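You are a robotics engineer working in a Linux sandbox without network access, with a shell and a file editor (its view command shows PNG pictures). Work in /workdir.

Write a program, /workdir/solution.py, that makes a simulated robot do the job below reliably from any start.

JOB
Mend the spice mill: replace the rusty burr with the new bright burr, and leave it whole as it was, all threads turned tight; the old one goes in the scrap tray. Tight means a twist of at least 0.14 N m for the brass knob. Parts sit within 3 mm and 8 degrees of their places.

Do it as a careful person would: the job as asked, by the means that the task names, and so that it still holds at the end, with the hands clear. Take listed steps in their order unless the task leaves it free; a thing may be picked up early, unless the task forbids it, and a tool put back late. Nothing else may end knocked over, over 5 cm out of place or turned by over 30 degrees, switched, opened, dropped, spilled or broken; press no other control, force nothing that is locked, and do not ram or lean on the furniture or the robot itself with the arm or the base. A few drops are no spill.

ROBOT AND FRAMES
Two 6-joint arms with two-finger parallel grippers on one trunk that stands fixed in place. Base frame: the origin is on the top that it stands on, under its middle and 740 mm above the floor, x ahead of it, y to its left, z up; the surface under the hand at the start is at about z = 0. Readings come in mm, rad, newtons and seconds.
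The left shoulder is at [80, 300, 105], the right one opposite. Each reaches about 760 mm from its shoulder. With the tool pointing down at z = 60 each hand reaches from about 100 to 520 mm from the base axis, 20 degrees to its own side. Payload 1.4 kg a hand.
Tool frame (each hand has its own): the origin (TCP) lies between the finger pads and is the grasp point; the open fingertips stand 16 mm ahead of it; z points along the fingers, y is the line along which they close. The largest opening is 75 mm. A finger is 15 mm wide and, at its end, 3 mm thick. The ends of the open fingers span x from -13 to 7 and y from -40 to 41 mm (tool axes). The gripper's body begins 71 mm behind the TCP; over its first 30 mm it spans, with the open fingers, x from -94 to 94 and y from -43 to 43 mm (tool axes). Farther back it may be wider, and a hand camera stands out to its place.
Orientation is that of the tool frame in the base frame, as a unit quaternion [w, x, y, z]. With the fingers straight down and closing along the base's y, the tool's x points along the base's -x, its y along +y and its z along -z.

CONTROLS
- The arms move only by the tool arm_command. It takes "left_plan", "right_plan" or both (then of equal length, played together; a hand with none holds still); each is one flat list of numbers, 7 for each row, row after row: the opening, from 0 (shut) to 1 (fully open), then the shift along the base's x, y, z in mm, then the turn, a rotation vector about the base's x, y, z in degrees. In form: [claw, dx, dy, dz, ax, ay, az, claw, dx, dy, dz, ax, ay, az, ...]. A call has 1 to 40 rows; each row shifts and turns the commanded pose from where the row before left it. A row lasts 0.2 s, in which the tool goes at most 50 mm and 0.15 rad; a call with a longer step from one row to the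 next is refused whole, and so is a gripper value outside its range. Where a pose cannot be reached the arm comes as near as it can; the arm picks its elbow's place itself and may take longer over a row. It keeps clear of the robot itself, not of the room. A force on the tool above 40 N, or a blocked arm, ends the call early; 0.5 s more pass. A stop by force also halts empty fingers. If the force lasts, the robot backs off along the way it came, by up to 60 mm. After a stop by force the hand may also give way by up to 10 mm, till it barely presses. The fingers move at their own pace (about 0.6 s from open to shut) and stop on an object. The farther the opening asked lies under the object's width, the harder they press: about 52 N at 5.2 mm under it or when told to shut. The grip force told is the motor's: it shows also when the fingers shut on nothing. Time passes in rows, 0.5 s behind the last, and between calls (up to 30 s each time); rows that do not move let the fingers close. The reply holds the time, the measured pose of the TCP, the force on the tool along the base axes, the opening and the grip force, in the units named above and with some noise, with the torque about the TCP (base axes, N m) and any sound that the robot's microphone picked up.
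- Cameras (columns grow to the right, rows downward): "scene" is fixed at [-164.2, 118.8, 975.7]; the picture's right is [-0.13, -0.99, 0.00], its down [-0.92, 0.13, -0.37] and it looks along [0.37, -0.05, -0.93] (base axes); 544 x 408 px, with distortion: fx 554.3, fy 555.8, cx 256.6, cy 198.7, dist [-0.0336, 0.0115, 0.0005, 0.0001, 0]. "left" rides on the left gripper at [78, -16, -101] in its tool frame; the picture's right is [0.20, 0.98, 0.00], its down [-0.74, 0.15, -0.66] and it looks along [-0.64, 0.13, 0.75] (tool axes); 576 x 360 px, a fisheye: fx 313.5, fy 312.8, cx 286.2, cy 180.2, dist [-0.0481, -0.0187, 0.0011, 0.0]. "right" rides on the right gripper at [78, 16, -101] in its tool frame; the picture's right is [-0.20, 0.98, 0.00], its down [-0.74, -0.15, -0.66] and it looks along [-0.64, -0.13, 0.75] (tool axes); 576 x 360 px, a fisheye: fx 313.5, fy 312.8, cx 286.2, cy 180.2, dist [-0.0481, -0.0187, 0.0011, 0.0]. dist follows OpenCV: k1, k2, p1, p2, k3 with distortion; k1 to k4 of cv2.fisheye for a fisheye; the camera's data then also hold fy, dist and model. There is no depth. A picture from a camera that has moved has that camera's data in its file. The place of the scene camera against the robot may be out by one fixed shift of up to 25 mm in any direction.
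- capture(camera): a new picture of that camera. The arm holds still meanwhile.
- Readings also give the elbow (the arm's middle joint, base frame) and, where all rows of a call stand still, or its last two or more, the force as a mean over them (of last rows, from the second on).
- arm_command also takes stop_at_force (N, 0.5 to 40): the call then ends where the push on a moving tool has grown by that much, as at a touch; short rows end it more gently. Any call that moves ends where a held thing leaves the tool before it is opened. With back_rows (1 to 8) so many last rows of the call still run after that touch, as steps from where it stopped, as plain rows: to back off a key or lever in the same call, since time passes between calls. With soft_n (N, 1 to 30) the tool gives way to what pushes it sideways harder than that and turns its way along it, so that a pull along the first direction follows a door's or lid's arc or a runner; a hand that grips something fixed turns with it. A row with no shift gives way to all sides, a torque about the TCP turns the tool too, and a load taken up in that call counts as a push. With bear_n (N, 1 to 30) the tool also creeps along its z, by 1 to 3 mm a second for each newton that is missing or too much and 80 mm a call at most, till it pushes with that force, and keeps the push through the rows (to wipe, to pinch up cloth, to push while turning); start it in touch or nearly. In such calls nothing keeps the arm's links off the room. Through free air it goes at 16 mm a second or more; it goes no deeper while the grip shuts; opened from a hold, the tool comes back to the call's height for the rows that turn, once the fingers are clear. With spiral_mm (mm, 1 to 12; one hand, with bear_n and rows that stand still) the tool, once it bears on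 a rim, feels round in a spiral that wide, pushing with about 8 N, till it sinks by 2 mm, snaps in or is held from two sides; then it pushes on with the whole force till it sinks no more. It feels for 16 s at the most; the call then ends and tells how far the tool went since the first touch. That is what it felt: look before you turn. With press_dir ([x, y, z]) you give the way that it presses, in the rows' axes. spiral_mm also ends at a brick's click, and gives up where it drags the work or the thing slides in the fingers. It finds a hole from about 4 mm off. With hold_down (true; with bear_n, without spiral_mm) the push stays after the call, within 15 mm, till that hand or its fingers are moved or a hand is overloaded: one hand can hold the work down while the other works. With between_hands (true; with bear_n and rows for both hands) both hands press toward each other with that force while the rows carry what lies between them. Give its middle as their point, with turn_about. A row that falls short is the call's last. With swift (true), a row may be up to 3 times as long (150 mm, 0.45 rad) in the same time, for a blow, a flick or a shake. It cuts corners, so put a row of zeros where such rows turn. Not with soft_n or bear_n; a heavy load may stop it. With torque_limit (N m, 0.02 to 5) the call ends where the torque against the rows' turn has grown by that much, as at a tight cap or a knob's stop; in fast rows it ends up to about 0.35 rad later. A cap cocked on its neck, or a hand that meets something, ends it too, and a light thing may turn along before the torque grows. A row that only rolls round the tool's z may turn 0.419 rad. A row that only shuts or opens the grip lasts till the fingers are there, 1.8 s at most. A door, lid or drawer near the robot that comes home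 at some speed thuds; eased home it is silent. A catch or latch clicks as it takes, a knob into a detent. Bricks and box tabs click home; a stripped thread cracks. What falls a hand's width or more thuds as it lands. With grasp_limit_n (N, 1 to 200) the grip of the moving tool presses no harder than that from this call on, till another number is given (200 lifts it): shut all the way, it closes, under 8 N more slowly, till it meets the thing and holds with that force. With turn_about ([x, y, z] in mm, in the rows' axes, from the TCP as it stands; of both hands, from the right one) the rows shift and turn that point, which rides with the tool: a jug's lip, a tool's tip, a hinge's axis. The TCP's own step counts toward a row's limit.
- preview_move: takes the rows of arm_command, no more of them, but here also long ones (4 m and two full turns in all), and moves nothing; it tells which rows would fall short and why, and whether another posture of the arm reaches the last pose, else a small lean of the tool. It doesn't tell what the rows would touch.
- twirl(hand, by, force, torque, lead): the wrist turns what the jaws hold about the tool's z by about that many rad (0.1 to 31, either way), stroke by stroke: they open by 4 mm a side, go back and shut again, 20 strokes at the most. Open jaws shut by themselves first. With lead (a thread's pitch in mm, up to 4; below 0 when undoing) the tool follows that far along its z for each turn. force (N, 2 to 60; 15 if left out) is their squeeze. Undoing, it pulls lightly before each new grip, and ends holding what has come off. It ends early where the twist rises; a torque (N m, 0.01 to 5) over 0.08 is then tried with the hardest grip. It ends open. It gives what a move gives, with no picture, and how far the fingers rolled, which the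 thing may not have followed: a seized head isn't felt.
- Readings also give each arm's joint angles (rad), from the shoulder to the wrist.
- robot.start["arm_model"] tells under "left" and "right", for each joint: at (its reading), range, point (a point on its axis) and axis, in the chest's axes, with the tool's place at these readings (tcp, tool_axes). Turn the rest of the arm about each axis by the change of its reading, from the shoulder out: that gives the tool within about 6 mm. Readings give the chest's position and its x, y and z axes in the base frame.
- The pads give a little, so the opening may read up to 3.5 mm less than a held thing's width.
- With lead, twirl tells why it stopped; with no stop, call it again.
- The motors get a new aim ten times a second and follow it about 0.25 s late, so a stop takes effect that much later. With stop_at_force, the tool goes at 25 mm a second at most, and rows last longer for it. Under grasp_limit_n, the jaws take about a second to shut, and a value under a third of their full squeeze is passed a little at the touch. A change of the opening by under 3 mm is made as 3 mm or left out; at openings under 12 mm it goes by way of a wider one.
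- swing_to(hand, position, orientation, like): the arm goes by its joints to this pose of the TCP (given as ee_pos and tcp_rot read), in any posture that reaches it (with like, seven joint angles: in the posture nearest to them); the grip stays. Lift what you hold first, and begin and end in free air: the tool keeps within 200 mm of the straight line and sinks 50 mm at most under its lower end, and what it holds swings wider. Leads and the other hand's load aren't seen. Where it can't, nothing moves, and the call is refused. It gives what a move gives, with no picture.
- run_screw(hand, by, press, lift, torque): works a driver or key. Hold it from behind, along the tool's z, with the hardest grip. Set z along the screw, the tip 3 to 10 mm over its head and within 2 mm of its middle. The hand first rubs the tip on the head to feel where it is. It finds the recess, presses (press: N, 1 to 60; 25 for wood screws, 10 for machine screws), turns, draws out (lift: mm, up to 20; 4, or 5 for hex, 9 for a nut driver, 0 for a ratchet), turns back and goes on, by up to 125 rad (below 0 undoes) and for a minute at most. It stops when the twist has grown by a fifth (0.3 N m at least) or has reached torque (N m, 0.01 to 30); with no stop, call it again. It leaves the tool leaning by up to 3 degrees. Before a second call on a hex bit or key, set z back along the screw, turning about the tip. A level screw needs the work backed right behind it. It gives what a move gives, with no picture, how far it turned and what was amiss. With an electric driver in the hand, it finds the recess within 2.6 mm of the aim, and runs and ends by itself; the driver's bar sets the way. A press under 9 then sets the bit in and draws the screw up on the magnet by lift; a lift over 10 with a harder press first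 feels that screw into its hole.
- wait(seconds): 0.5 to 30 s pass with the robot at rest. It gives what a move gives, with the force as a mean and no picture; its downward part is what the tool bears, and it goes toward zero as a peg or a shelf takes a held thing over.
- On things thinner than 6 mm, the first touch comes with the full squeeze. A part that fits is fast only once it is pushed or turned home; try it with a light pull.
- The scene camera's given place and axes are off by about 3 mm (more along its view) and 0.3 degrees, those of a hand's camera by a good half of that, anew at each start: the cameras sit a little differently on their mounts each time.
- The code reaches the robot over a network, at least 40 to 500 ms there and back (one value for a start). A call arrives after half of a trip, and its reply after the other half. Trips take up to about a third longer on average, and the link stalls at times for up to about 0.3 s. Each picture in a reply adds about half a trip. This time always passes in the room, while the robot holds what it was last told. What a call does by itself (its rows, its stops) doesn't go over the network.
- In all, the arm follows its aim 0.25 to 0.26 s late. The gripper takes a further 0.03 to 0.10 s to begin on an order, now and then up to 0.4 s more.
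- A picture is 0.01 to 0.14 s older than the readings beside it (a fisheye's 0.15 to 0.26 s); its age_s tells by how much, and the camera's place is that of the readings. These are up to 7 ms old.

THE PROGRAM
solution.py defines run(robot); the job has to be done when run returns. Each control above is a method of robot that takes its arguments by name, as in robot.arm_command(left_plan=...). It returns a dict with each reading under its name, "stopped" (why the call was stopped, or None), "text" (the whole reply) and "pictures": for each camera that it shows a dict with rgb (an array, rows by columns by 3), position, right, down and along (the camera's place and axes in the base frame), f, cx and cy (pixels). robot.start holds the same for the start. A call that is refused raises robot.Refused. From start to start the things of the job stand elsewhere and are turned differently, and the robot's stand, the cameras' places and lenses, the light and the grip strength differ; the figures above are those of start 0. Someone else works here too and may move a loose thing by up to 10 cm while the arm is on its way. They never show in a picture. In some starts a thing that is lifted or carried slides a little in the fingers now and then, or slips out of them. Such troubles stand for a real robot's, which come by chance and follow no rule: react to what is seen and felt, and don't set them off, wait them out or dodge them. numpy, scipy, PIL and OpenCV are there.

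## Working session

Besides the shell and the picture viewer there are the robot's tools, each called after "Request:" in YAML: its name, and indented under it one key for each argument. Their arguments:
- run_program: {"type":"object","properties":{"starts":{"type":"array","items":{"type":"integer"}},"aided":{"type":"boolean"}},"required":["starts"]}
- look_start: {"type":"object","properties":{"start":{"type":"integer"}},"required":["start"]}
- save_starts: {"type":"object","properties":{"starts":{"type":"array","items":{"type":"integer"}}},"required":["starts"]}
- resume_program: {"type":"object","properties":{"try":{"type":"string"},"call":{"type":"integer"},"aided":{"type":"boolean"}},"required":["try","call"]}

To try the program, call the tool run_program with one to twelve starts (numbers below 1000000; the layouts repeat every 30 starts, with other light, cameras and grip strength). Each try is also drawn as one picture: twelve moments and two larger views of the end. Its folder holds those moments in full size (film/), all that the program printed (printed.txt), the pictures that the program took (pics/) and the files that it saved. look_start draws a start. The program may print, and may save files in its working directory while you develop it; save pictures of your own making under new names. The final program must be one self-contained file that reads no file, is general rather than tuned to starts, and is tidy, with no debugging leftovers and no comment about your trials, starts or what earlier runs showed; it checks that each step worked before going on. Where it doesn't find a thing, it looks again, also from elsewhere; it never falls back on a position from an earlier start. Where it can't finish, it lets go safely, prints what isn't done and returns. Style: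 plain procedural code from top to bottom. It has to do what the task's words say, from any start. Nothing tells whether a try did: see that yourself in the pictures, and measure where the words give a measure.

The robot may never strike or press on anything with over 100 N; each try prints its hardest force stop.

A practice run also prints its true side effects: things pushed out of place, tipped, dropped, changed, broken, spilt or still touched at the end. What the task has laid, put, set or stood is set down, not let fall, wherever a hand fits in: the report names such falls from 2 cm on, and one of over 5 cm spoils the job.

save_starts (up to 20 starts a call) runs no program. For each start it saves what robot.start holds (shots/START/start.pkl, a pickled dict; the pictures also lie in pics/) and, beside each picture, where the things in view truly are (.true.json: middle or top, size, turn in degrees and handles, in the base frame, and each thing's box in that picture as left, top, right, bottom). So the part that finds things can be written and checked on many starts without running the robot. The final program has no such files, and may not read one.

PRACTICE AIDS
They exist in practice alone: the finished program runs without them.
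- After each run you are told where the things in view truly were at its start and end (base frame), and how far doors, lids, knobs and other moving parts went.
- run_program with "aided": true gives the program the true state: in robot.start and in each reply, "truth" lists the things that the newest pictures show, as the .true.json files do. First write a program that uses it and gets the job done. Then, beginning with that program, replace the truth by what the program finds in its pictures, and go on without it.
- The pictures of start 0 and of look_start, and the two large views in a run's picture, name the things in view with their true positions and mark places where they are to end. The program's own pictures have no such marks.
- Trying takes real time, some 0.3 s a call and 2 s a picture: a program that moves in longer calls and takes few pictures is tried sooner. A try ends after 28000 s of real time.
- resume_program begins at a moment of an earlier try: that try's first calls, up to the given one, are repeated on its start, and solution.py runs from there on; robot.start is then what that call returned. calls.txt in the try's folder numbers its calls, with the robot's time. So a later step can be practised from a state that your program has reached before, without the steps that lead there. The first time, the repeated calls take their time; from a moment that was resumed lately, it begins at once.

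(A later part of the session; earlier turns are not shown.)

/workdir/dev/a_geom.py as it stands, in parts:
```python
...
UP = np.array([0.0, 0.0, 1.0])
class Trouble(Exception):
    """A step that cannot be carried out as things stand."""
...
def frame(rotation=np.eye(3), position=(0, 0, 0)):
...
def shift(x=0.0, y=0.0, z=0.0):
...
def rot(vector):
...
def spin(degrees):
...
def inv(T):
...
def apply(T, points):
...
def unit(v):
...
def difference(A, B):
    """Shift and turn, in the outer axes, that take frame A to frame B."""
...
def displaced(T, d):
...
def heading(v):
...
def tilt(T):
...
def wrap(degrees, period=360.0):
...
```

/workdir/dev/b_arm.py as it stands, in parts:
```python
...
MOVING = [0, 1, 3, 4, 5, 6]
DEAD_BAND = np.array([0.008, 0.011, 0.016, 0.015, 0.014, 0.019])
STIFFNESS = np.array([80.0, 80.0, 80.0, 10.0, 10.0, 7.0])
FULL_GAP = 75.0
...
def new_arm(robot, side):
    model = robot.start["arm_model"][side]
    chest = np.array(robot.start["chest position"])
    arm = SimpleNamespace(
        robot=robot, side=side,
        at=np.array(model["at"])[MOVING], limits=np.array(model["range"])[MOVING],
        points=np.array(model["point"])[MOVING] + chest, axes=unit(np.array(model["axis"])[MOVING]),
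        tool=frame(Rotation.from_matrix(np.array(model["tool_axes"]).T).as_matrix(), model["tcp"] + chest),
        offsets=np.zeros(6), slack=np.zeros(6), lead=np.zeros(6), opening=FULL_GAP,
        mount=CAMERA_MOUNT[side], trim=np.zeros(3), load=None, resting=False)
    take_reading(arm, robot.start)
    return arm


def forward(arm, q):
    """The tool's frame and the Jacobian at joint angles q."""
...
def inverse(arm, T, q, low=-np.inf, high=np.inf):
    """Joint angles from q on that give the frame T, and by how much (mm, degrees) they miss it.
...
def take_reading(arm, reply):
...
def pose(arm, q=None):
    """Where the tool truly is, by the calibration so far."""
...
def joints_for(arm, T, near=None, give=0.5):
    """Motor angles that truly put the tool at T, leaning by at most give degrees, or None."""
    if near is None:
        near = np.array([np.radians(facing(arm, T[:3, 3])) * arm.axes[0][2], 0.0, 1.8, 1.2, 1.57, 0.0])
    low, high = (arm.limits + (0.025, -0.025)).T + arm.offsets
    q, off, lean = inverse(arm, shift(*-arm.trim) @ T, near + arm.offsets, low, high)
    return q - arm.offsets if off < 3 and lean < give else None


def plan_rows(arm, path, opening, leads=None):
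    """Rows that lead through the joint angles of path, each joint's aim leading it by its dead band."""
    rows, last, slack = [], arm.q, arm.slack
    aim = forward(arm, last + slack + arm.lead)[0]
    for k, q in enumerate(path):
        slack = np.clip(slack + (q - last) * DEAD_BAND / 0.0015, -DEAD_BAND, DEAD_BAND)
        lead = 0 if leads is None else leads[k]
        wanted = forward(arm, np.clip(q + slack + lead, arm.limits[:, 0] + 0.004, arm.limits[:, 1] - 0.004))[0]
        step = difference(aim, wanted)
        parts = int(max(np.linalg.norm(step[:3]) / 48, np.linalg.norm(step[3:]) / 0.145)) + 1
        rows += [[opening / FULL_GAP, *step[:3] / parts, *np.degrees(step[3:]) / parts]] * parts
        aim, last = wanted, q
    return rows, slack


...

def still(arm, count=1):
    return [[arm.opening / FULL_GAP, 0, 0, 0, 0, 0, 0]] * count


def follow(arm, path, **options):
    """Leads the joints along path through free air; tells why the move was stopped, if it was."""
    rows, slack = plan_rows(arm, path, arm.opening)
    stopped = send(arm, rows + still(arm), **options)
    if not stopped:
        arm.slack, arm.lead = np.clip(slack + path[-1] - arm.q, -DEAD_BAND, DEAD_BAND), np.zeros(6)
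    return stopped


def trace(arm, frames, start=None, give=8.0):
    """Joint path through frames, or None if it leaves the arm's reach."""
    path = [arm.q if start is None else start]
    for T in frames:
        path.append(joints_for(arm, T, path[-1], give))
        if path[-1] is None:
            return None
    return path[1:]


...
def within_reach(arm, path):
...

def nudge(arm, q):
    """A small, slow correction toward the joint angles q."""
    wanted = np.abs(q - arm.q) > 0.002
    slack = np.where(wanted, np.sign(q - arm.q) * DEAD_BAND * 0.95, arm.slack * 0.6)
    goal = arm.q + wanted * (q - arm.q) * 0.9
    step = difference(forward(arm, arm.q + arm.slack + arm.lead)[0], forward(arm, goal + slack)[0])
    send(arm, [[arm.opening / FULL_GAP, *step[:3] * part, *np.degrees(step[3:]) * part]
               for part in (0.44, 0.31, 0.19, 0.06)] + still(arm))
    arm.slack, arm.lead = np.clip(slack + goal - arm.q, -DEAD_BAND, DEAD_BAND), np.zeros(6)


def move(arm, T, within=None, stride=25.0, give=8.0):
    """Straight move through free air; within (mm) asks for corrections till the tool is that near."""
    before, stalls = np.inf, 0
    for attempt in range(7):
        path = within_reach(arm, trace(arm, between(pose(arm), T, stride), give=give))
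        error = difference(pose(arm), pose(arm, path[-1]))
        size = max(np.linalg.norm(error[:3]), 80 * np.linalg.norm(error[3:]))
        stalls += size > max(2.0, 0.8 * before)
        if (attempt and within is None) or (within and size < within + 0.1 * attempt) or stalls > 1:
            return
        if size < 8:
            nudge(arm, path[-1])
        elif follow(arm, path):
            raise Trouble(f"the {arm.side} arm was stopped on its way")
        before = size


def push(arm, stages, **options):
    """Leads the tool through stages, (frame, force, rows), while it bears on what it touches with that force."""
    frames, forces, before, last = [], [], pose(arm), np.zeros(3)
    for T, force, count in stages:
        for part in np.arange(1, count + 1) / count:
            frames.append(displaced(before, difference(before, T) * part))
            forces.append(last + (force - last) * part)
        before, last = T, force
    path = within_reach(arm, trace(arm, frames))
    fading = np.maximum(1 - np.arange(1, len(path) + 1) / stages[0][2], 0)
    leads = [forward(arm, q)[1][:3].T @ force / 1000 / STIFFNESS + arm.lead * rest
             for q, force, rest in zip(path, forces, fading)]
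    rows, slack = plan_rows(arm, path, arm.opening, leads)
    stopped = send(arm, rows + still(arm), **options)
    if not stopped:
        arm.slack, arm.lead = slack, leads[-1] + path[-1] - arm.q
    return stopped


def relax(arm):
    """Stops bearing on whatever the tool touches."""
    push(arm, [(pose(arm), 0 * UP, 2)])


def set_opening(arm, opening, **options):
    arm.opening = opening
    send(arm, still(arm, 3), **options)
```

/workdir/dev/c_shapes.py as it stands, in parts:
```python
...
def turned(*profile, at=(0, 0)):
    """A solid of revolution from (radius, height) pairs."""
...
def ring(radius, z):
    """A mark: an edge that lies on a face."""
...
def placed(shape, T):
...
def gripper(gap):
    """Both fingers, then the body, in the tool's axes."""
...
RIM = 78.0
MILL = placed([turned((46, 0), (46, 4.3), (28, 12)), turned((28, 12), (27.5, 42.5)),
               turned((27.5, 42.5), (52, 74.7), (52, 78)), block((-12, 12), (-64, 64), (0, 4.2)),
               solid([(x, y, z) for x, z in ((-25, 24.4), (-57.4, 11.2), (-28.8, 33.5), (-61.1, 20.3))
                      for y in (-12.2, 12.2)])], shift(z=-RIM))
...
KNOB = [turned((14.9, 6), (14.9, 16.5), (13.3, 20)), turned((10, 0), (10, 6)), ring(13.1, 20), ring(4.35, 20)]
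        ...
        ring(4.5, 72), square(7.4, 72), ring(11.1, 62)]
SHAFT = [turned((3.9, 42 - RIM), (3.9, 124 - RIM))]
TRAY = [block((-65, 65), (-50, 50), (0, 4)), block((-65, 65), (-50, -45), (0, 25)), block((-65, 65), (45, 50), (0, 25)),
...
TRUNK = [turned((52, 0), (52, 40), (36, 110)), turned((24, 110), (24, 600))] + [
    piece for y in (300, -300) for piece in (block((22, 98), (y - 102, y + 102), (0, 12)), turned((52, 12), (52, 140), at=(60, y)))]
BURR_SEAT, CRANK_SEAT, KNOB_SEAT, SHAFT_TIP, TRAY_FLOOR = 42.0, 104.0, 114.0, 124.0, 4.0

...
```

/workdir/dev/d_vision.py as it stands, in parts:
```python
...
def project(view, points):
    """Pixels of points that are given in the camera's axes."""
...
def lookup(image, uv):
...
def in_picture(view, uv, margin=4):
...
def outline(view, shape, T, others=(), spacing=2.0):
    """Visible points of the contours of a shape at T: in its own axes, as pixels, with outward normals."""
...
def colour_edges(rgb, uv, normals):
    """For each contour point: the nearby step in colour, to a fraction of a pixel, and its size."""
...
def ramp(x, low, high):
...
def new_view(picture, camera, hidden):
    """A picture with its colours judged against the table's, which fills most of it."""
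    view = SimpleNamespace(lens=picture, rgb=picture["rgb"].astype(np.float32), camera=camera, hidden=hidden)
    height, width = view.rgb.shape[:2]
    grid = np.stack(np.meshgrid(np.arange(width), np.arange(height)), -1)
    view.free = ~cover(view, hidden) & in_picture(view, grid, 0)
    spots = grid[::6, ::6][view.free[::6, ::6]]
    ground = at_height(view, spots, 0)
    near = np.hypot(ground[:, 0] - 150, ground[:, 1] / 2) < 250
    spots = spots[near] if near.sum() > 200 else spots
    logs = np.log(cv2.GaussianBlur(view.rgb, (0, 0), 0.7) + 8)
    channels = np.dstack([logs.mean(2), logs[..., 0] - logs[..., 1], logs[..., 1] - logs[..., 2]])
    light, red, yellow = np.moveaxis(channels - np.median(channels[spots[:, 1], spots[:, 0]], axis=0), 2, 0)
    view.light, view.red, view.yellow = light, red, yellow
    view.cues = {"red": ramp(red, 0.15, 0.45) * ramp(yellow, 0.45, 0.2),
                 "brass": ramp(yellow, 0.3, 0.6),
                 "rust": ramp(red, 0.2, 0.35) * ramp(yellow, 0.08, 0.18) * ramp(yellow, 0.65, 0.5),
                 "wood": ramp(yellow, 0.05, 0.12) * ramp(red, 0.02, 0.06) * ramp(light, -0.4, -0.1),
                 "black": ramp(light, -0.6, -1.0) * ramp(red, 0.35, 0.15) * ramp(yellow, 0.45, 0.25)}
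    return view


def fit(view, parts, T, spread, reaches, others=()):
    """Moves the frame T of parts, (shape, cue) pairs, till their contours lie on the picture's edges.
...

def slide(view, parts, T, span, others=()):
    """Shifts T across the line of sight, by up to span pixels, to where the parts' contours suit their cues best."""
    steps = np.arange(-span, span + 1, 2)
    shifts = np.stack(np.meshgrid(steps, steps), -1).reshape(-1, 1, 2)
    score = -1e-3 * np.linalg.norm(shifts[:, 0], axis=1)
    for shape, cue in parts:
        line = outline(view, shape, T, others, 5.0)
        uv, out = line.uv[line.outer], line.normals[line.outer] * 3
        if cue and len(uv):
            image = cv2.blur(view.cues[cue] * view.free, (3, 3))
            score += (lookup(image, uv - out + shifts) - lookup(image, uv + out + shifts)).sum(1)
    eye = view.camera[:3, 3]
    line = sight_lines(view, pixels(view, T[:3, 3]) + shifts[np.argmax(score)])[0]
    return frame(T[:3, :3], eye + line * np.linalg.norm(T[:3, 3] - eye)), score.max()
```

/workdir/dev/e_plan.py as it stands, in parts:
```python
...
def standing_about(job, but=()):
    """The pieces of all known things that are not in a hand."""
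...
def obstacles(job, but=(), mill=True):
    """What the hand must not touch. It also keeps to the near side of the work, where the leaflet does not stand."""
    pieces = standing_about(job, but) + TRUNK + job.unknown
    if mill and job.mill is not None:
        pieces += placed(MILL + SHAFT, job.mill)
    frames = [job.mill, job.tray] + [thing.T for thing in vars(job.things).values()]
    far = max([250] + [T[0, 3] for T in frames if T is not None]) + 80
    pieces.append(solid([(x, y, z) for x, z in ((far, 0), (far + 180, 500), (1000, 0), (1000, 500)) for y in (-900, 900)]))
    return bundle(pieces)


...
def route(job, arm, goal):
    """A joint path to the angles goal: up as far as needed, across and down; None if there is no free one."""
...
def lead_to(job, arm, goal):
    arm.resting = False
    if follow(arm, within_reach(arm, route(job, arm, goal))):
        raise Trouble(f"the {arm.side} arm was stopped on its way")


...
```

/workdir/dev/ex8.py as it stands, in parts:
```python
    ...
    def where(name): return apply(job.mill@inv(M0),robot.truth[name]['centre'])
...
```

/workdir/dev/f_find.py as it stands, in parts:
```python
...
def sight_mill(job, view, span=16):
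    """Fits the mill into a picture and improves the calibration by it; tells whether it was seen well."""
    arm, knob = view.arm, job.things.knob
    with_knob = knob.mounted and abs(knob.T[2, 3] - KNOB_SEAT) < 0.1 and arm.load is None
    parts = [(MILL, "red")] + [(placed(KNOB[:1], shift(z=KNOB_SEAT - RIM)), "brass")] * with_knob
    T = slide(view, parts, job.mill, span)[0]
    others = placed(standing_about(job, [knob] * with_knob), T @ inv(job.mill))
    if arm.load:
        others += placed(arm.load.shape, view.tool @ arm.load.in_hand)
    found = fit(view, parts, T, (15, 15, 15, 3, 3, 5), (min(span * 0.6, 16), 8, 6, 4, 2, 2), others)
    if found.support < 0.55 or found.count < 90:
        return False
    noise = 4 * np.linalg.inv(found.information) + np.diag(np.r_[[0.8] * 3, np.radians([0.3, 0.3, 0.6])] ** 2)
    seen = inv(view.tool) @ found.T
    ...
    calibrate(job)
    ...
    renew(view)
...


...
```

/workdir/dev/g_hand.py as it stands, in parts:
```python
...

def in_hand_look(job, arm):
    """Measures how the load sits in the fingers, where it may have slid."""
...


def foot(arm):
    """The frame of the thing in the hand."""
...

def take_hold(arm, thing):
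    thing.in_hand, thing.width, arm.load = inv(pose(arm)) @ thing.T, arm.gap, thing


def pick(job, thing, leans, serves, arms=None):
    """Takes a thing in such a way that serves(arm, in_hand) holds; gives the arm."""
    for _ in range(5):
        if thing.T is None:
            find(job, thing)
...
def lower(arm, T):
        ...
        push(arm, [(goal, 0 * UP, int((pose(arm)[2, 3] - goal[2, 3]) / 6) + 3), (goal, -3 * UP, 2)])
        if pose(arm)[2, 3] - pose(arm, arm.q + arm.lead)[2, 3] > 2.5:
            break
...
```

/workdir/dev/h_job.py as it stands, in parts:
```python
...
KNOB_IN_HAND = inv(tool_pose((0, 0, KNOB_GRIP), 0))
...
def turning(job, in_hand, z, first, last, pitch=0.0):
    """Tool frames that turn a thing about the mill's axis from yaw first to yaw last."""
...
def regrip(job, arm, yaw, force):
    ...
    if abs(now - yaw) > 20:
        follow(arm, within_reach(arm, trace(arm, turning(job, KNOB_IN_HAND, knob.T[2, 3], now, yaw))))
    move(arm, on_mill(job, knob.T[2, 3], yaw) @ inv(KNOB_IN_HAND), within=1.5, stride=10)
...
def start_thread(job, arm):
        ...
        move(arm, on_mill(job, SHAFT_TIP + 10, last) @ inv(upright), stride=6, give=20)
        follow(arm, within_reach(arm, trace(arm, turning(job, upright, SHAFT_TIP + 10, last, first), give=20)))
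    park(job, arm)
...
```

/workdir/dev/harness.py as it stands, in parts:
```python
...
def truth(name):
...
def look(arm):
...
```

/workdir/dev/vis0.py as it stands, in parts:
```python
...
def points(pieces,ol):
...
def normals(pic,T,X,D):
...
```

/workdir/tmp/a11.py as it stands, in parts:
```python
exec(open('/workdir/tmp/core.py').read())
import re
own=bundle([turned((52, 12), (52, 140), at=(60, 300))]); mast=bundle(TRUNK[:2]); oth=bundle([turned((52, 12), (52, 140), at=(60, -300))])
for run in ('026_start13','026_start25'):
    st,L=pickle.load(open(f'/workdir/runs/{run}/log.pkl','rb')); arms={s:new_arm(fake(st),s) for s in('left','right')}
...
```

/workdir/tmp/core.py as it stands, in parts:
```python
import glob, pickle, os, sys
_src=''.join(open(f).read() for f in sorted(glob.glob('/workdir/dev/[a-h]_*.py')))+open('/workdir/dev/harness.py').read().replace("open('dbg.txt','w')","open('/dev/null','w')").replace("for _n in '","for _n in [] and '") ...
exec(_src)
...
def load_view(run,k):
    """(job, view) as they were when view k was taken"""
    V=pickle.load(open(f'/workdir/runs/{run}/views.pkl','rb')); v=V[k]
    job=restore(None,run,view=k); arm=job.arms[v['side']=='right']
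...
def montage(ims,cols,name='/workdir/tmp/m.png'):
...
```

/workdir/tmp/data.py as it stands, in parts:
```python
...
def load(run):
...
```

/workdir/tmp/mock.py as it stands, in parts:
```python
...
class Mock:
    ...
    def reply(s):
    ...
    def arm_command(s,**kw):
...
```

View /workdir/tmp/m1.png

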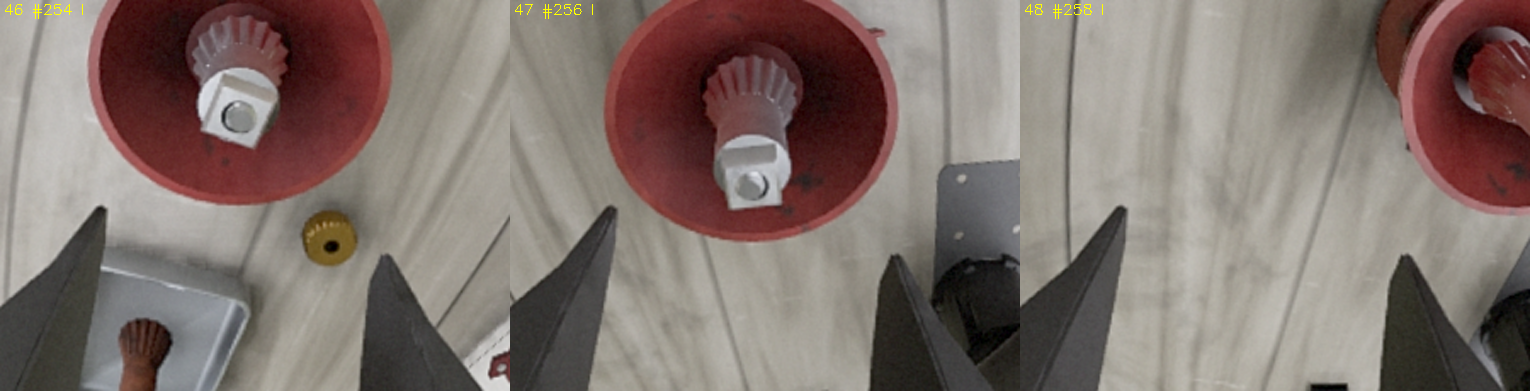

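```bash
cd /workdir && python3 - <<'EOF'
import cv2,pickle,numpy as np
V=pickle.load(open('/workdir/runs/011_start4/views.pkl','rb'))
ims=[]
for k in (44,45,46):
    im=V[k]['pic']['rgb'][:,:,::-1]; red=(im[...,2].astype(int)-im[...,1]>35); ys,xs=np.nonzero(red[:260,100:480]); cx,cy=int(np.median(xs))+100,int(np.median(ys))
    c=im[max(cy-85,0):max(cy-85,0)+170,cx-85:cx+85]; ims.append(cv2.resize((255*(c/255)**.55).astype(np.uint8),None,fx=3,fy=3,interpolation=cv2.INTER_CUBIC))
cv2.imwrite('/workdir/tmp/m.png',np.hstack(ims))
EOF
```

```text
(no output)
```

View /workdir/tmp/m.png

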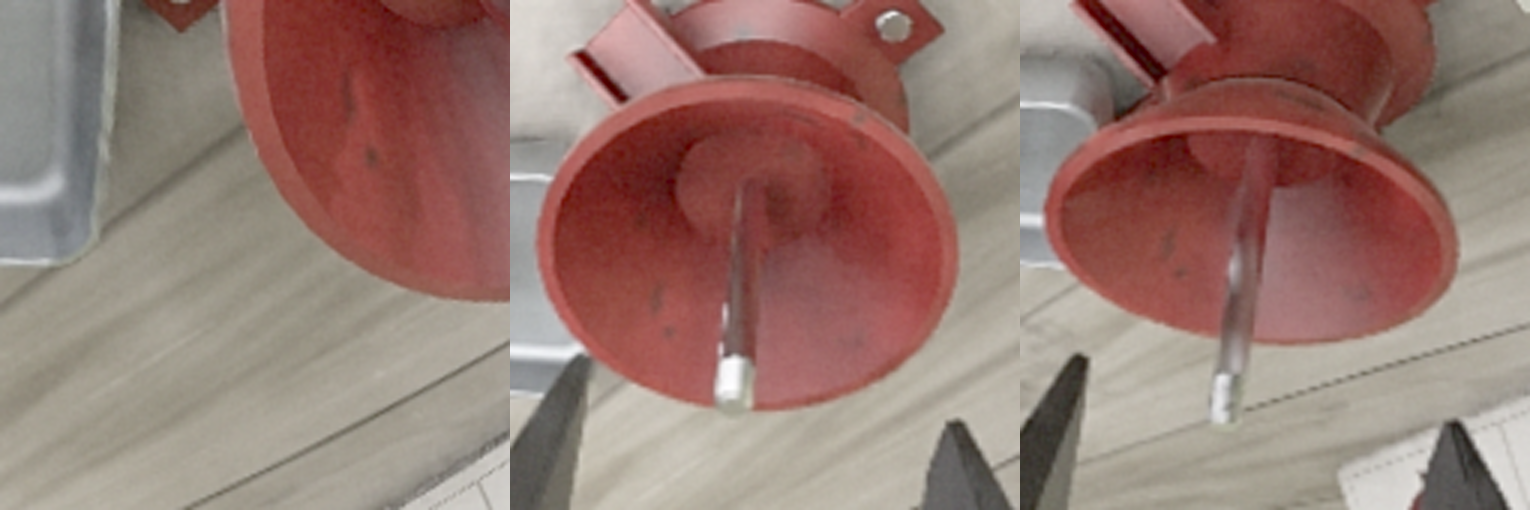

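```bash
cd /workdir && for r in 026_start0 026_start1 026_start13; do sed -n '/== fit_knob/,$p' runs/$r/dbg.txt | grep -v 'choose_\|relocate\|> pick\|< pick' | cut -c1-100 | tr '\n' ';' | sed 's/  */ /g'; echo; done; python3 tmp/tl.py 026_start0 450 460 knob | cut -c1-110;  python3 tmp/tl.py 026_start13 388 406 knob crank| cut -c1-140
```

```text
== fit_knob at call 437;#437 t933 > fit_knob(); #446 t946 > start_thread(left); #449 in_hand_look(left) = fit<131.3 78.9 146.7 y23.6 t1.5> s0.89 n218 ; #453 foot(left) = <132.3 83.4 125.5 y23.3 t1.7> ; #459 sight_knob(left) = True ; #518 STOP stopped in row 27 (left hand): the torque grew by the amount asked; the commanded pose ; #520 t1188 > tighten(left); #531 < tighten = True ;== turn_crank_back at call 532;#532 t1209 > turn_crank_back(); #537 crank_turn((view70 view71)) = -89.36 ;END 539 1224.1 cpu 32.227799195;
== fit_knob at call 252;#252 t610 > fit_knob(); #263 t629 > start_thread(right); #266 in_hand_look(right) = fit<232.4 -71.5 149.1 y157.1 t1.2> s0.68 n202 ; #273 foot(right) = <230.5 -72.1 127.8 y156.9 t1.0> ; #279 sight_knob(right) = True ; #348 STOP stopped in row 4 (right hand): the torque grew by the amount asked; the commanded pose ; #350 t922 > tighten(right); #360 < tighten = True ;== turn_crank_back at call 361;#361 t940 > turn_crank_back(); #366 crank_turn((view41 view42)) = -89.61 ;END 368 959.7 cpu 16.896273573;
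== fit_knob at call 298;#298 t690 > fit_knob(); #310 t712 > start_thread(left); #313 in_hand_look(left) = fit<191.3 78.2 148.6 y17.6 t1.6> s0.88 n198 ; #316 foot(left) = <193.9 78.3 121.8 y16.8 t2.0> ; #322 sight_knob(left) = True ; #392 STOP stopped in row 3 (left hand): the torque grew by the amount asked; the commanded pose i; #394 t981 > tighten(left); #405 < tighten = True ;== turn_crank_back at call 406;#406 t1000 > turn_crank_back(); #411 crank_turn((view45 view46)) = -88.93 ;END 413 1015.7 cpu 19.491459044;
450 arm l t955 [134  68 149] y24 l0 g28.3 tz0.05 | knob [136, 80, 138] y-49 t2
451 arm l t957 [132  67 151] y24 l0 g28.3 tz-0.08 | knob [136, 80, 140] y-49 t2
452 arm l t958 [131  68 151] y23 l0 g28.3 tz0.01 | knob [136, 79, 140] y-49 t2
453 arm l t960 [131  70 146] y23 l0 g28.3 tz0.07 | knob [134, 82, 136] y-50 t2
454 arm l t967 [118  60 143] y-175 l0 g28.3 tz0.08 | knob [135, 80, 131] y112 t0
455 arm l t968 [119  60 144] y-176 l-0 g28.3 tz-0.01 | knob [135, 80, 131] y112 t0
456 arm l t970 [119  61 144] y-176 l-0 g28.3 tz-0.02 | knob [135, 80, 131] y112 t0
457 arm l t971 [119  61 144] y-176 l-0 g28.3 tz0.04 | knob [135, 80, 131] y112 t0
458 arm l t972 [117  61 148] y-176 l-0 g44.2 tz0.06 | knob [135, 80, 131] y112 t0
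459 cap l | knob [135, 80, 131] y112 t0
460 arm l t979 [130  64 146] y24 l-1 g44.2 tz-0.06 | knob [135, 80, 131] y112 t0
388 arm l t971 [184  83 139] y41 l-2 g43.5 tz-0.04 | crank [186, 45, 123] y-89 t4 | knob [185, 80, 124] y-63 t0
389 arm l t972 [184  83 139] y40 l-1 g43.5 tz0.01 | crank [186, 45, 123] y-89 t4 | knob [185, 80, 124] y-63 t0
390 arm l t974 [185  82 139] y41 l-1 g43.5 tz-0.06 | crank [186, 45, 123] y-89 t4 | knob [185, 80, 124] y-63 t0
391 arm l t977 [186  82 139] y40 l-1 g28.9 tz-0.05 | crank [186, 45, 123] y-89 t4 | knob [185, 80, 124] y-63 t0
392 arm l t978 [185  82 139] y36 l-1 g29.4 tz-0.13 | crank [186, 45, 123] y-89 t4 | knob [185, 80, 124] y-63 t0
393 arm l t979 [185  82 139] y36 l-1 g29.3 tz-0.11 | crank [186, 45, 123] y-89 t4 | knob [185, 80, 124] y-63 t0
394 arm l t981 [186  81 139] y37 l-1 g44.3 tz-0.06 | crank [186, 45, 123] y-89 t4 | knob [185, 80, 124] y-63 t0
395 arm l t983 [187  85 138] y1 l-0 g44.3 tz0.02 | crank [186, 45, 123] y-89 t4 | knob [185, 80, 124] y-63 t0
396 arm l t984 [187  83 139] y0 l-0 g44.3 tz0.06 | crank [186, 45, 123] y-89 t4 | knob [185, 80, 124] y-63 t0
397 arm l t986 [187  82 140] y-0 l-1 g29.1 tz0.09 | crank [186, 45, 123] y-89 t4 | knob [185, 80, 124] y-64 t0
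398 arm l t988 [187  82 140] y-1 l-1 g28.9 tz0.28 | crank [186, 45, 123] y-89 t4 | knob [185, 80, 124] y-64 t0
399 arm l t989 [187  82 140] y-4 l-1 g28.9 tz0.30 | crank [186, 45, 123] y-89 t4 | knob [185, 80, 124] y-67 t0
400 arm l t990 [187  82 140] y-6 l-1 g28.9 tz0.33 | crank [186, 45, 123] y-89 t4 | knob [185, 80, 124] y-69 t0
401 arm l t992 [187  82 140] y-8 l-1 g28.9 tz0.35 | crank [186, 45, 123] y-89 t4 | knob [185, 80, 124] y-71 t0
402 arm l t994 [187  82 140] y-11 l-1 g28.9 tz0.34 | crank [186, 45, 123] y-89 t4 | knob [185, 80, 124] y-74 t0
403 arm l t995 [187  82 140] y-12 l-1 g28.9 tz0.60 | crank [186, 45, 123] y-89 t4 | knob [185, 80, 124] y-74 t0
404 arm l t997 [187  82 140] y-14 l-1 g28.9 tz0.65 | crank [186, 45, 123] y-89 t4 | knob [185, 80, 124] y-74 t0
405 arm l t998 [186  83 140] y-18 l-1 g43.9 tz0.04 | crank [186, 45, 123] y-89 t4 | knob [185, 80, 124] y-74 t0
406 arm l t1000 [188  81 192] y-18 l3 g43.9 tz0.04 | crank [186, 45, 123] y-89 t4 | knob [185, 80, 124] y-74 t0
```

```bash
cd /workdir && python3 - <<'EOF'
import pickle
V=pickle.load(open('runs/026_start25/views.pkl','rb'))
for k,t in V[20]['truth'].items():
    if 'knob' in k or 'crank' in k: print(t)
EOF
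cat > tmp/a12.py <<'EOF'
exec(open('/workdir/tmp/core.py').read())
run='026_start25'; V=pickle.load(open(f'/workdir/runs/{run}/views.pkl','rb')); ims=[]
for k in range(16,94):
    v=V[k]; C=v['tool']@v['mount']; p=apply(inv(C),np.array([275,300,15.]))
    if p[2]<0.6*np.linalg.norm(p) or np.linalg.norm(p)>330: continue
    uv=project(SimpleNamespace(lens=v['pic']),p)
    if 40<uv[0]<530 and 40<uv[1]<300:
        im=cv2.getRectSubPix(v['pic']['rgb'],(90,90),tuple(map(float,uv)))[:,:,::-1]; im=cv2.resize(im,None,fx=2.4,fy=2.4,interpolation=cv2.INTER_CUBIC); cv2.putText(im,f"{k} {np.linalg.norm(p):.0f}",(3,14),0,.5,(0,0,255)); ims.append(im)
montage(ims[:7],7)
EOF
python3 tmp/a12.py
```

```text
{'name': 'mill crank', 'centre': [234.0, 45.0, 123.0], 'size': [96.0, 28.0, 41.0], 'yaw': -90.0, 'tilt': 5, 'foot_top_z': [98.0, 147.0]}
{'name': 'brass knob', 'centre': [275.0, 300.0, 15.0], 'size': [30.0, 30.0, 20.0], 'yaw': -172.0, 'tilt': 90, 'foot_top_z': [-1.0, 31.0]}
```

View /workdir/tmp/m.png

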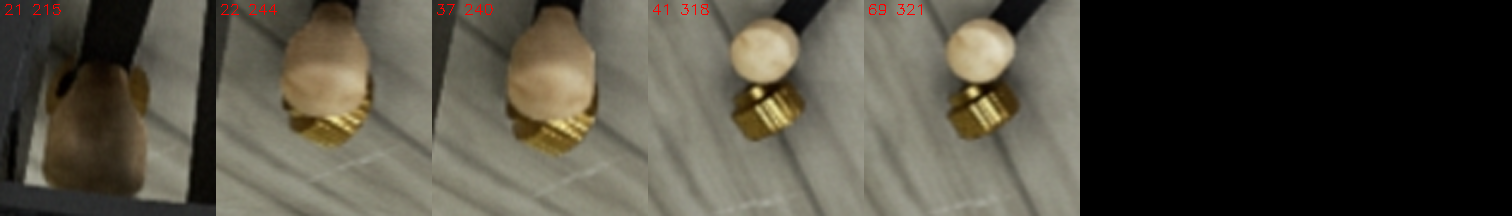

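```bash
cd /workdir && git add -A dev mk.sh >/dev/null 2>&1; git commit -qm "first pipeline" 2>/dev/null; python3 - <<'EOF'
def sub(f,a,b,cnt=1):
    s=open(f).read(); assert a in s,(f,a); open(f,'w').write(s.replace(a,b,cnt))
def cut(f,a,b,new):
    s=open(f).read(); i=s.index(a); j=s.index(b,i) if b else len(s); open(f,'w').write(s[:i]+new+s[j:])
B='dev/b_arm.py'
sub(B,'''DEAD_BAND = np.array([0.008, 0.011, 0.016, 0.015, 0.014, 0.019])''','''DEAD_BAND = np.radians([[-0.35, -1.0, -1.15, -0.75, -0.75, -0.9], [0.4, 0.6, 0.65, 0.75, 0.75, 0.9]])''')
sub(B,'slack=np.zeros(6), lead=np.zeros(6), opening','sag=np.zeros(6), opening')
sub(B,'''    take_reading(arm, robot.start)
''','''    take_reading(arm, robot.start)
    arm.aim = forward(arm, arm.q)[0]
''')
sub(B,'(arm.limits + (0.025, -0.025))','(arm.limits + (0.035, -0.035))')
cut(B,'def plan_rows','def still','''def deflection(arm):
    """How far each joint's aim lies ahead of it: the part that friction takes up, and the part that presses."""
    ahead = inverse(arm, arm.aim, arm.q)[0] - arm.q - arm.sag
    slack = np.clip(ahead, *DEAD_BAND)
    return slack, ahead - slack


def rows_to(arm, aims):
    """Rows that take the commanded pose through the joint angles aims."""
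    rows, last = [], arm.aim
    for q in aims:
        wanted = forward(arm, np.clip(q + arm.sag, arm.limits[:, 0] + 0.008, arm.limits[:, 1] - 0.008))[0]
        step, last = difference(last, wanted), wanted
        parts = int(max(np.linalg.norm(step[:3]) / 48, np.linalg.norm(step[3:]) / 0.145)) + 1
        rows += [[arm.opening / FULL_GAP, *step[:3] / parts, *np.degrees(step[3:]) / parts]] * parts
    return rows


def leading(arm, path):
    """The aims that draw the joints along path: each leads its joint by the dead band."""
    aims, slack = [], deflection(arm)[0]
    for last, q in zip([arm.q, *path], path):
        slack = np.clip(slack + 10 * (q - last), *DEAD_BAND)
        aims.append(q + slack)
    return np.array(aims)


def send(arm, rows, **options):
    """Plays rows; tells whether they were cut short. A load that has left the fingers is given up."""
    for first in range(0, len(rows), 40):
        part = np.array(rows[first:first + 40], float)
        take_reading(arm, arm.robot.arm_command(**{arm.side + "_plan": part.ravel().tolist()}, **options))
        stopped, load = bool(arm.reply["stopped"]) or "out of reach" in arm.reply["text"], arm.load
        for row in part:
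            arm.aim = displaced(arm.aim, np.r_[row[1:4], np.radians(row[4:])])
        if stopped:
            arm.aim = forward(arm, arm.q)[0]
        if load and (arm.gap < load.width - 8 or "left the tool" in arm.reply["text"]):
            load.T, load.last_seen, load.mounted, arm.load = None, pose(arm)[:3, 3], False, None
            raise Trouble(f"the {load.name} slipped out of the fingers")
        if stopped:
            return True
    return False


''')
cut(B,'def follow','def trace','''def glide(arm, aims):
    """Moves through free air, and learns from where the joints come to rest how much they sag."""
    if send(arm, rows_to(arm, aims) + still(arm)):
        raise Trouble(f"the {arm.side} arm was stopped on its way")
    arm.sag = np.clip(arm.sag + deflection(arm)[1], -0.04, 0.04)


def follow(arm, path):
    glide(arm, leading(arm, within_reach(arm, path)))


''')
cut(B,'def nudge','def move','''def nudge(arm, q):
    """A small, slow correction toward the joint angles q."""
    (slack, strain), way, middle = deflection(arm), q - arm.q, DEAD_BAND.mean(0)
    edge = np.where(way > 0, DEAD_BAND[1], DEAD_BAND[0])
    first = arm.q + slack + strain
    last = arm.q + np.where(np.abs(way) > 0.002, 0.9 * way + 0.95 * edge, middle + 0.6 * (slack - middle))
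    glide(arm, [first + (last - first) * part for part in (0.44, 0.75, 0.94, 1.0)])


''')
sub(B,'''        elif follow(arm, path):
            raise Trouble(f"the {arm.side} arm was stopped on its way")
''','''        else:
            follow(arm, path)
''')
cut(B,'    fading = np.maximum','def set_opening','''    fading = np.maximum(1 - np.arange(1, len(path) + 1) / stages[0][2], 0)
    leads = np.array([forward(arm, q)[1][:3].T @ force / 1000 / STIFFNESS for q, force in zip(path, forces)])
    aims = leading(arm, path) + leads + fading[:, None] * deflection(arm)[1]
    return send(arm, rows_to(arm, aims) + still(arm), **options)


def bearing(arm):
    """How far below the tool its aim lies, friction apart."""
    return pose(arm)[2, 3] - pose(arm, arm.q + deflection(arm)[1])[2, 3]


def relax(arm):
    """Stops bearing on whatever the tool touches."""
    send(arm, rows_to(arm, [arm.q + 0.5 * (deflection(arm)[0] + DEAD_BAND.mean(0))]) + still(arm, 2))


''')
E='dev/e_plan.py'
sub(E,'''    if follow(arm, within_reach(arm, route(job, arm, goal))):
        raise Trouble(f"the {arm.side} arm was stopped on its way")
''','''    follow(arm, route(job, arm, goal))
''')
sub(E,'pieces = standing_about(job, but) + TRUNK + job.unknown','pieces = standing_about(job, but) + TRUNK + SHOULDERS + job.unknown')
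C='dev/c_shapes.py'
sub(C,'BURR_SEAT, CRANK_SEAT, KNOB_SEAT, SHAFT_TIP, TRAY_FLOOR = 42.0, 104.0, 114.0, 124.0, 4.0','''SHOULDERS = [turned((70, 0), (70, 150), at=(60, y)) for y in (300, -300)]
BURR_SEAT, CRANK_SEAT, KNOB_SEAT, SHAFT_TIP, TRAY_FLOOR = 42.0, 104.0, 114.0, 126.0, 4.0''')
sub(C,'(3.9, 124 - RIM)','(3.9, 126 - RIM)')
sub(C,'(52, 74.7), (52, 78)), block','(52, 74.7), (52, 78)), ring(48.3, 78), block')
G='dev/g_hand.py'
sub(G,'if pose(arm)[2, 3] - pose(arm, arm.q + arm.lead)[2, 3] > 2.5:','if bearing(arm) > 2.5:')
H='dev/h_job.py'
sub(H,'follow(arm, within_reach(arm, trace(arm, turning(job, KNOB_IN_HAND, knob.T[2, 3], now, yaw))))','follow(arm, trace(arm, turning(job, KNOB_IN_HAND, knob.T[2, 3], now, yaw)))')
sub(H,'follow(arm, within_reach(arm, trace(arm, turning(job, upright, SHAFT_TIP + 10, last, first), give=20)))','follow(arm, trace(arm, turning(job, upright, SHAFT_TIP + 10, last, first), give=20))')
EOF
cat > tmp/a13.py <<'EOF'
# inner rim radius and robustness of the mill fit
exec(open('/workdir/tmp/core.py').read())
R=[]
for run,ks in [('025_start4',(14,17,22,30,31,34,38)),('026_start0',(37,38,39,42,67)),('026_start10',(46,47,38)),('026_start13',(18,19,39,42)),('026_start25',(18,19,35,36))]:
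    out=[]
    for k in ks:
        job,view=load_view(run,k); others=standing_about(job)+(placed(view.arm.load.shape,view.tool@view.arm.load.in_hand) if view.arm.load else [])
        bare=[p for p in MILL if not p.mark]
        f=fit(view,[(bare,'red')],slide(view,[(bare,'red')],job.mill,16)[0],(15,15,15,3,3,5),(9,8,6,4,2,2),others)
        r=[]
        for rad in (48,49):
            line=outline(view,[ring(rad,0)],f.T,others+view.hidden); off,c=colour_edges(view.rgb,line.uv,line.normals)
            mm=np.linalg.norm(f.T[:3,3]-view.camera[:3,3])/313; r.append(rad+np.median(off[c>8])*mm)
        out.append(f"{r[1]:.1f}/{np.median(c):.0f}/s{f.support:.2f}")
    print(run,out)
EOF
python3 tmp/a13.py
```

```text
025_start4 ['48.0/46/s0.59', '48.1/51/s0.83', '47.8/32/s0.84', '48.1/60/s0.99', '48.1/34/s1.00', '48.0/44/s0.84', '48.0/58/s0.79']
026_start0 ['48.1/21/s0.96', '49.0/20/s0.74', '47.9/65/s0.86', '47.9/27/s0.95', '48.0/47/s0.98']
026_start10 ['48.1/37/s1.00', '48.1/36/s0.96', '48.1/27/s0.97']
026_start13 ['48.1/71/s0.84', '48.4/58/s0.85', '48.1/37/s0.95', '48.0/51/s0.81']
026_start25 ['48.0/84/s0.95', '48.3/70/s0.81', '48.1/21/s1.00', '48.3/40/s0.88']
```

```bash
cd /workdir && cat > tmp/ed.py <<'EOF'
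def sub(f,a,b,cnt=1):
    f='/workdir/dev/'+f; s=open(f).read(); assert a in s,(f,a); open(f,'w').write(s.replace(a,b,cnt))
def cut(f,a,b,new):
    f='/workdir/dev/'+f; s=open(f).read(); i=s.index(a); j=s.index(b,i) if b else len(s); open(f,'w').write(s[:i]+new+s[j:])
A,B,C,D,E,F,G,H='a_geom.py b_arm.py c_shapes.py d_vision.py e_plan.py f_find.py g_hand.py h_job.py'.split()
EOF
python3 - <<'EOF'
exec(open('/workdir/tmp/ed.py').read())
sub(C,'ring(48.3, 78)','ring(48, 78)')
sub(D,'''{"red": ramp(red, 0.15, 0.45) * ramp(yellow, 0.45, 0.2),''','''{"red": (0.6 * ramp(red, 0.06, 0.18) + 0.4 * ramp(red, 0.18, 0.45)) * ramp(yellow, 0.45, 0.2)
                 * ramp(red - yellow, 0, 0.1),''')
EOF
cat > tmp/a14.py <<'EOF'
exec(open('/workdir/tmp/core.py').read())
from multiprocessing import Pool
f0=fit
def one(run):
    global fit
    V=pickle.load(open(f'/workdir/runs/{run}/views.pkl','rb')); out=[]; R=[]
    def fit(*a,**k):
        r=f0(*a,**k); R.append(r); return r
    for k,v in enumerate(V[:72]):
        st=v['state']
        if k<12 or st['job']['mill'] is None or np.linalg.norm(v['tool'][:2,3]-st['job']['mill'][:2,3])>60 or v['tool'][2,3]>215: continue
        job,view=load_view(run,k); m=job.mill.copy(); t=view.arm.trim.copy(); R.clear()
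        ok=sight_mill(job,view); f=max(R,key=lambda r:r.support); e=apply(f.T,(0,0,36))-apply(m,(0,0,36))-t
        out.append((k,ok,f.support,f.count,e))
    return run,out
for run,out in Pool(2).map(one,['025_start4','026_start0','026_start1','026_start7','026_start10','026_start13','026_start25']):
    E=np.array([o[4] for o in out if o[1]]); print(run,len(out),'ok',len(E),'std',E.std(0),'med support',np.median([o[2] for o in out]).round(2),[(o[0],o[1],round(o[2],2),o[3],o[4].round().tolist()) for o in out if o[2]<.72 or abs(o[4][2])>3.5][:6])
EOF
python3 tmp/a14.py
```

```text
multiprocessing.pool.RemoteTraceback: 
"""
Traceback (most recent call last):
  File "/workdir/tmp/a14.py", line 13, in one
    ok=sight_mill(job,view); f=max(R,key=lambda r:r.support); e=apply(f.T,(0,0,36))-apply(m,(0,0,36))-t
  File "<string>", line 954, in sight_mill
TypeError: can't multiply sequence by non-int of type 'numpy.bool'
"""

The above exception was the direct cause of the following exception:

Traceback (most recent call last):
  File "/workdir/tmp/a14.py", line 16, in <module>
    for run,out in Pool(2).map(one,['025_start4','026_start0','026_start1','026_start7','026_start10','026_start13','026_start25']):
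                   ~~~~~~~~~~~^^^^^^^^^^^^^^^^^^^^^^^^^^^^^^^^^^^^^^^^^^^^^^^^^^^^^^^^^^^^^^^^^^^^^^^^^^^^^^^^^^^^^^^^^^^^^^^^^^^^^
TypeError: can't multiply sequence by non-int of type 'numpy.bool'
```

```bash
cd /workdir && python3 - <<'EOF'
exec(open('/workdir/tmp/ed.py').read())
cut(F,'    with_knob = knob.mounted','    noise = 4 *','''    marks = [knob] if knob.mounted and knob.T[2, 3] == KNOB_SEAT else []
    parts = [(MILL, "red")] + [(placed(KNOB[:1], shift(z=KNOB_SEAT - RIM)), "brass") for _ in marks]
    T = slide(view, parts, job.mill, span)[0]
    others = placed(standing_about(job, marks), T @ inv(job.mill))
    if arm.load:
        others += placed(arm.load.shape, view.tool @ arm.load.in_hand)
    found = fit(view, parts, T, (15, 15, 15, 3, 3, 5), (min(span * 0.6, 16), 8, 6, 4, 2, 2), others)
    if found.support < 0.85:
        sight = view.camera[:3, 3] - found.T[:3, 3]
        starts = [displaced(found.T, np.r_[part * sight, 0, 0, 0]) for part in (-0.04, 0.04)]
        found = max([found] + [fit(view, parts, T, (15, 15, 15, 3, 3, 5), (4, 2, 2, 2), others) for T in starts],
                    key=lambda one: one.support)
    if found.support < 0.6 or found.count < 120:
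        return False
''')
EOF
python3 tmp/a14.py
```

```text
025_start4 14 ok 14 std [1.41 1.3  0.66] med support 0.88 []
026_start0 34 ok 34 std [0.82 1.43 0.78] med support 0.91 []
026_start1 16 ok 16 std [1.29 0.73 0.67] med support 0.94 []
026_start7 6 ok 6 std [1.52 0.57 0.59] med support 0.86 []
026_start10 34 ok 34 std [1.11 1.41 0.63] med support 0.92 []
026_start13 18 ok 18 std [0.67 0.91 0.65] med support 0.92 []
026_start25 13 ok 13 std [1.06 1.   0.74] med support 0.88 []
```

```bash
cd /workdir && python3 - <<'EOF'
exec(open('/workdir/tmp/ed.py').read())
sub(D,'''def slide(view''','''def edge_strength(view):
    """For eight directions, stacked one under the other: how clearly the colour changes that way at each pixel."""
    logs = np.log(cv2.GaussianBlur(view.rgb, (0, 0), 0.9) + 25)
    gx, gy = (cv2.Sobel(logs, cv2.CV_32F, *order, scale=1 / 8) for order in ((1, 0), (0, 1)))
    layers = []
    for a in np.arange(8) * np.pi / 8:
        across, along = (np.linalg.norm(gx * float(np.cos(b)) + gy * float(np.sin(b)), axis=2) for b in (a, a + np.pi / 2))
        layers.append(np.sqrt(ramp(across - along, 0.004, 0.08)) * view.free)
    return np.vstack(layers)


def edge_score(view, strength, line, frames):
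    """How well the contour line, taken to each of frames, lies on the picture's edges."""
    to_camera = (inv(view.camera) @ frames).astype(np.float32)
    uv = project(view, line.points.astype(np.float32) @ to_camera[:, :3, :3].transpose(0, 2, 1) + to_camera[:, None, :3, 3])
    layer = np.round(np.arctan2(line.normals[:, 1], line.normals[:, 0]) * 8 / np.pi) % 8
    return (lookup(strength, uv + np.c_[0 * layer, layer * view.rgb.shape[0]]) * in_picture(view, uv)).mean(1)


def slide(view''')
cut(G,'def in_hand_look','def foot','''def jaw_frame(in_hand):
    """A frame at the held thing's foot, in the tool's axes: z is the thing's axis, y the jaws' line, and it lies midway between the jaws."""
    z = unit(in_hand[:3, 2] * (1, 0, 1))
    return frame(np.c_[np.cross((0, 1, 0), z), (0, 1, 0), z], in_hand[:3, 3] * (1, 0, 1))


def in_hand_look(job, arm, view=None):
    """Measures how the load sits in the fingers, where it may have slid or swung; tells whether it was seen well."""
    thing, jaws = arm.load, jaw_frame(arm.load.in_hand)
    view = SimpleNamespace(**{**vars(view or look(arm)), "camera": inv(jaws) @ arm.mount,
                              "hidden": placed(gripper(arm.gap), inv(jaws))})
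    first, pads = spin(heading((inv(jaws) @ thing.in_hand)[:3, 0])), apply(inv(jaws), (0, 0, 8))
    slides = np.array([shift(x, 0, z) for x in np.arange(-7, 7.1, 1) for z in np.arange(-14, 7.1, 1)])
    strength, starts = edge_strength(view), []
    for swing in range(-30, 31, 3):
        T = shift(*pads) @ frame(rot([0, np.radians(swing), 0])) @ shift(*-pads) @ first
        scores = edge_score(view, strength, outline(view, thing.shape, T, view.hidden, 3.0), slides @ T)
        scores -= 0.002 * (np.linalg.norm(slides[:, :3, 3], axis=1) + abs(swing) / 2)
        starts.append((scores.max(), slides[np.argmax(scores)] @ T))
    starts = [first] + [T for _, T in sorted(starts, key=lambda start: -start[0])[:3]]
    found = max((fit(view, thing.parts, T, (3, 0.4, 3, 0.5, 4, 8), (2, 2, 2, 2)) for T in starts), key=lambda one: one.support)
    if found.support > 0.5:
        thing.in_hand = jaws @ found.T
    return found


''')
cut(G,'def take_hold','def pick','''def take_hold(arm, thing):
    """Notes that the fingers hold the thing, which they have drawn to their middle."""
    in_hand = inv(pose(arm)) @ thing.T
    jaws = jaw_frame(in_hand)
    thing.in_hand, thing.width, arm.load = jaws @ spin(heading((inv(jaws) @ in_hand)[:3, 0])), arm.gap, thing


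''')
EOF
cat > tmp/a6.py <<'EOF'
exec(open('/workdir/tmp/core.py').read())
from multiprocessing import Pool
exec(os.environ.get('PRE',''))
CEN={'knob':(0,0,10),'crank':(34,0,20.5)}
def one(run):
    V=pickle.load(open(f'/workdir/runs/{run}/views.pkl','rb')); seen={}; out=[]
    mill=np.array(V[0]['truth']['brass knob']['centre'])*(1,1,0)
    for k,v in enumerate(V):
        st=v['state']; 
        if st is None or st['job']['mill'] is None: continue
        a=st['arms'][v['side']=='right']
        if not a['load'] or (run=='025_start4' and a['load']=='crank'): continue
        key={'bright burr':'bright','rusty burr':'rusty'}.get(a['load'],a['load'])
        if key not in os.environ.get('ONLY',key): continue
        if np.linalg.norm((v['tool']@st['things'][key]['in_hand'])[:2,3]-st['job']['mill'][:2,3])>15 or seen.get(key,0)>=3: continue
        seen[key]=seen.get(key,0)+1
        job,view=load_view(run,k); arm=view.arm; th=arm.load; H=th.in_hand.copy(); t0=time.time()
        f=in_hand_look(job,arm,view); t=[x for n,x in view.truth.items() if th.name.split()[0] in n][0]; t0=time.time()-t0
        ok=sight_mill(job,view); T=view.tool@th.in_hand
        c=CEN.get(th.name,(0,0,36)); eye=view.camera[:3,3]; los=unit(apply(T,c)-eye)
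        fw=unit(los*(1,1,0)); B=np.array([fw,np.cross(UP,fw),UP]); e=apply(T,c)-job.mill[:3,3]*(1,1,0)-(np.array(t['centre'])-mill)
        out.append((key,B@e,f"{run[4:]} {k} {key} {H[:3,3].round(1)}>{th.in_hand[:3,3].round(1)} s{f.support:.2f} {ok} err {(B@e).round(1)} tilt {tilt(T):.1f}/{t['tilt']} dyaw {wrap(heading(T[:3,0])-t['yaw'],90):.0f} {t0:.1f}s"))
    return out
R=sum(Pool(2).map(one,sys.argv[1:]),[])
for key in('bright','crank','knob'):
    E=np.array([e for k,e,s in R if k==key])
    if len(E): print(key,len(E),E.mean(0),E.std(0))
    if not os.environ.get('Q'): print('\n'.join(s for k,e,s in R if k==key and (key=='bright' or np.abs(e).max()>1.5)))
EOF
python3 tmp/a6.py 025_start4 026_start0 026_start1 026_start10 026_start13 026_start25
```

```text
bright 15 [ 2.64  0.2  -1.29] [1.09 0.75 0.33]
start4 27 bright [16.5  1.1 44.3]>[17.4 -0.1 42.5] s0.66 True err [ 1.5 -0.2 -1.5] tilt 1.8/1 dyaw -2 0.2s
start4 28 bright [17.5 -0.3 42.2]>[17.4 -0.2 42.5] s0.63 True err [ 2.1  0.5 -1. ] tilt 0.3/1 dyaw -2 0.2s
start4 29 bright [17.4 -0.3 42.5]>[17.5 -0.  42.4] s0.66 True err [ 2.3  0.5 -1.2] tilt 1.1/1 dyaw -1 0.3s
start0 36 bright [15.8  0.1 45.4]>[15.1  0.2 45.4] s0.57 True err [ 1.3 -0.9 -1.1] tilt 1.8/1 dyaw 1 0.3s
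start1 30 bright [14.6 -0.7 44.3]>[14.7  0.4 43.8] s0.67 True err [ 2.1  0.1 -0.8] tilt 1.6/1 dyaw -1 0.2s
start1 31 bright [14.7  0.4 43.8]>[16.   0.3 47.9] s0.70 True err [ 1.9  0.3 -0.6] tilt 0.2/1 dyaw -0 0.2s
start10 38 bright [18.   2.2 45.1]>[18.5 -0.3 45.8] s0.61 True err [ 1.8  0.2 -1.3] tilt 2.1/1 dyaw -3 0.2s
start10 39 bright [18.   2.2 45.1]>[18.5 -0.3 45.7] s0.62 True err [ 4.2  1.9 -1.3] tilt 1.8/1 dyaw -3 0.2s
start10 40 bright [18.   2.2 45.1]>[18.4 -0.3 45.8] s0.62 True err [ 4.5  1.9 -1.3] tilt 2.2/1 dyaw -2 0.2s
start13 31 bright [ 8.8  2.9 41. ]>[ 8.5  0.1 42.8] s0.64 True err [ 2.2  0.  -1.7] tilt 1.5/0 dyaw -4 0.2s
start13 32 bright [ 8.8  2.9 41. ]>[ 8.3  0.1 43. ] s0.63 True err [ 4.4 -0.3 -1.3] tilt 1.5/0 dyaw -5 0.2s
start13 33 bright [ 8.8  2.9 41. ]>[ 8.5  0.2 42.4] s0.61 True err [ 3.8 -0.2 -1.4] tilt 0.9/1 dyaw -8 0.2s
start25 30 bright [15.7 -3.  54.7]>[17.5  0.2 54.7] s0.64 True err [ 1.8 -0.1 -2. ] tilt 1.9/1 dyaw 5 0.2s
start25 31 bright [15.7 -3.  54.7]>[17.7  0.2 54.5] s0.63 True err [ 2.1 -0.3 -1.3] tilt 1.9/1 dyaw 4 0.2s
start25 32 bright [15.7 -3.  54.7]>[17.7  0.4 55.6] s0.63 True err [ 3.6 -0.4 -1.7] tilt 3.6/1 dyaw 3 0.2s
crank 8 [ 1.19  0.51 -0.64] [0.37 0.46 0.59]
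start0 42 crank [-2.6 -3.2 19.3]>[-2.   0.2 19.3] s0.58 True err [ 1.7  0.5 -1.1] tilt 0.4/2 dyaw 2 0.2s
start0 43 crank [-2.1  0.4 19.5]>[-1.7  0.1 18.8] s0.60 True err [ 1.5  0.6 -1.6] tilt 0.2/1 dyaw 3 0.2s
knob 8 [ 0.11 -0.24 -0.19] [0.52 0.48 0.13]
```

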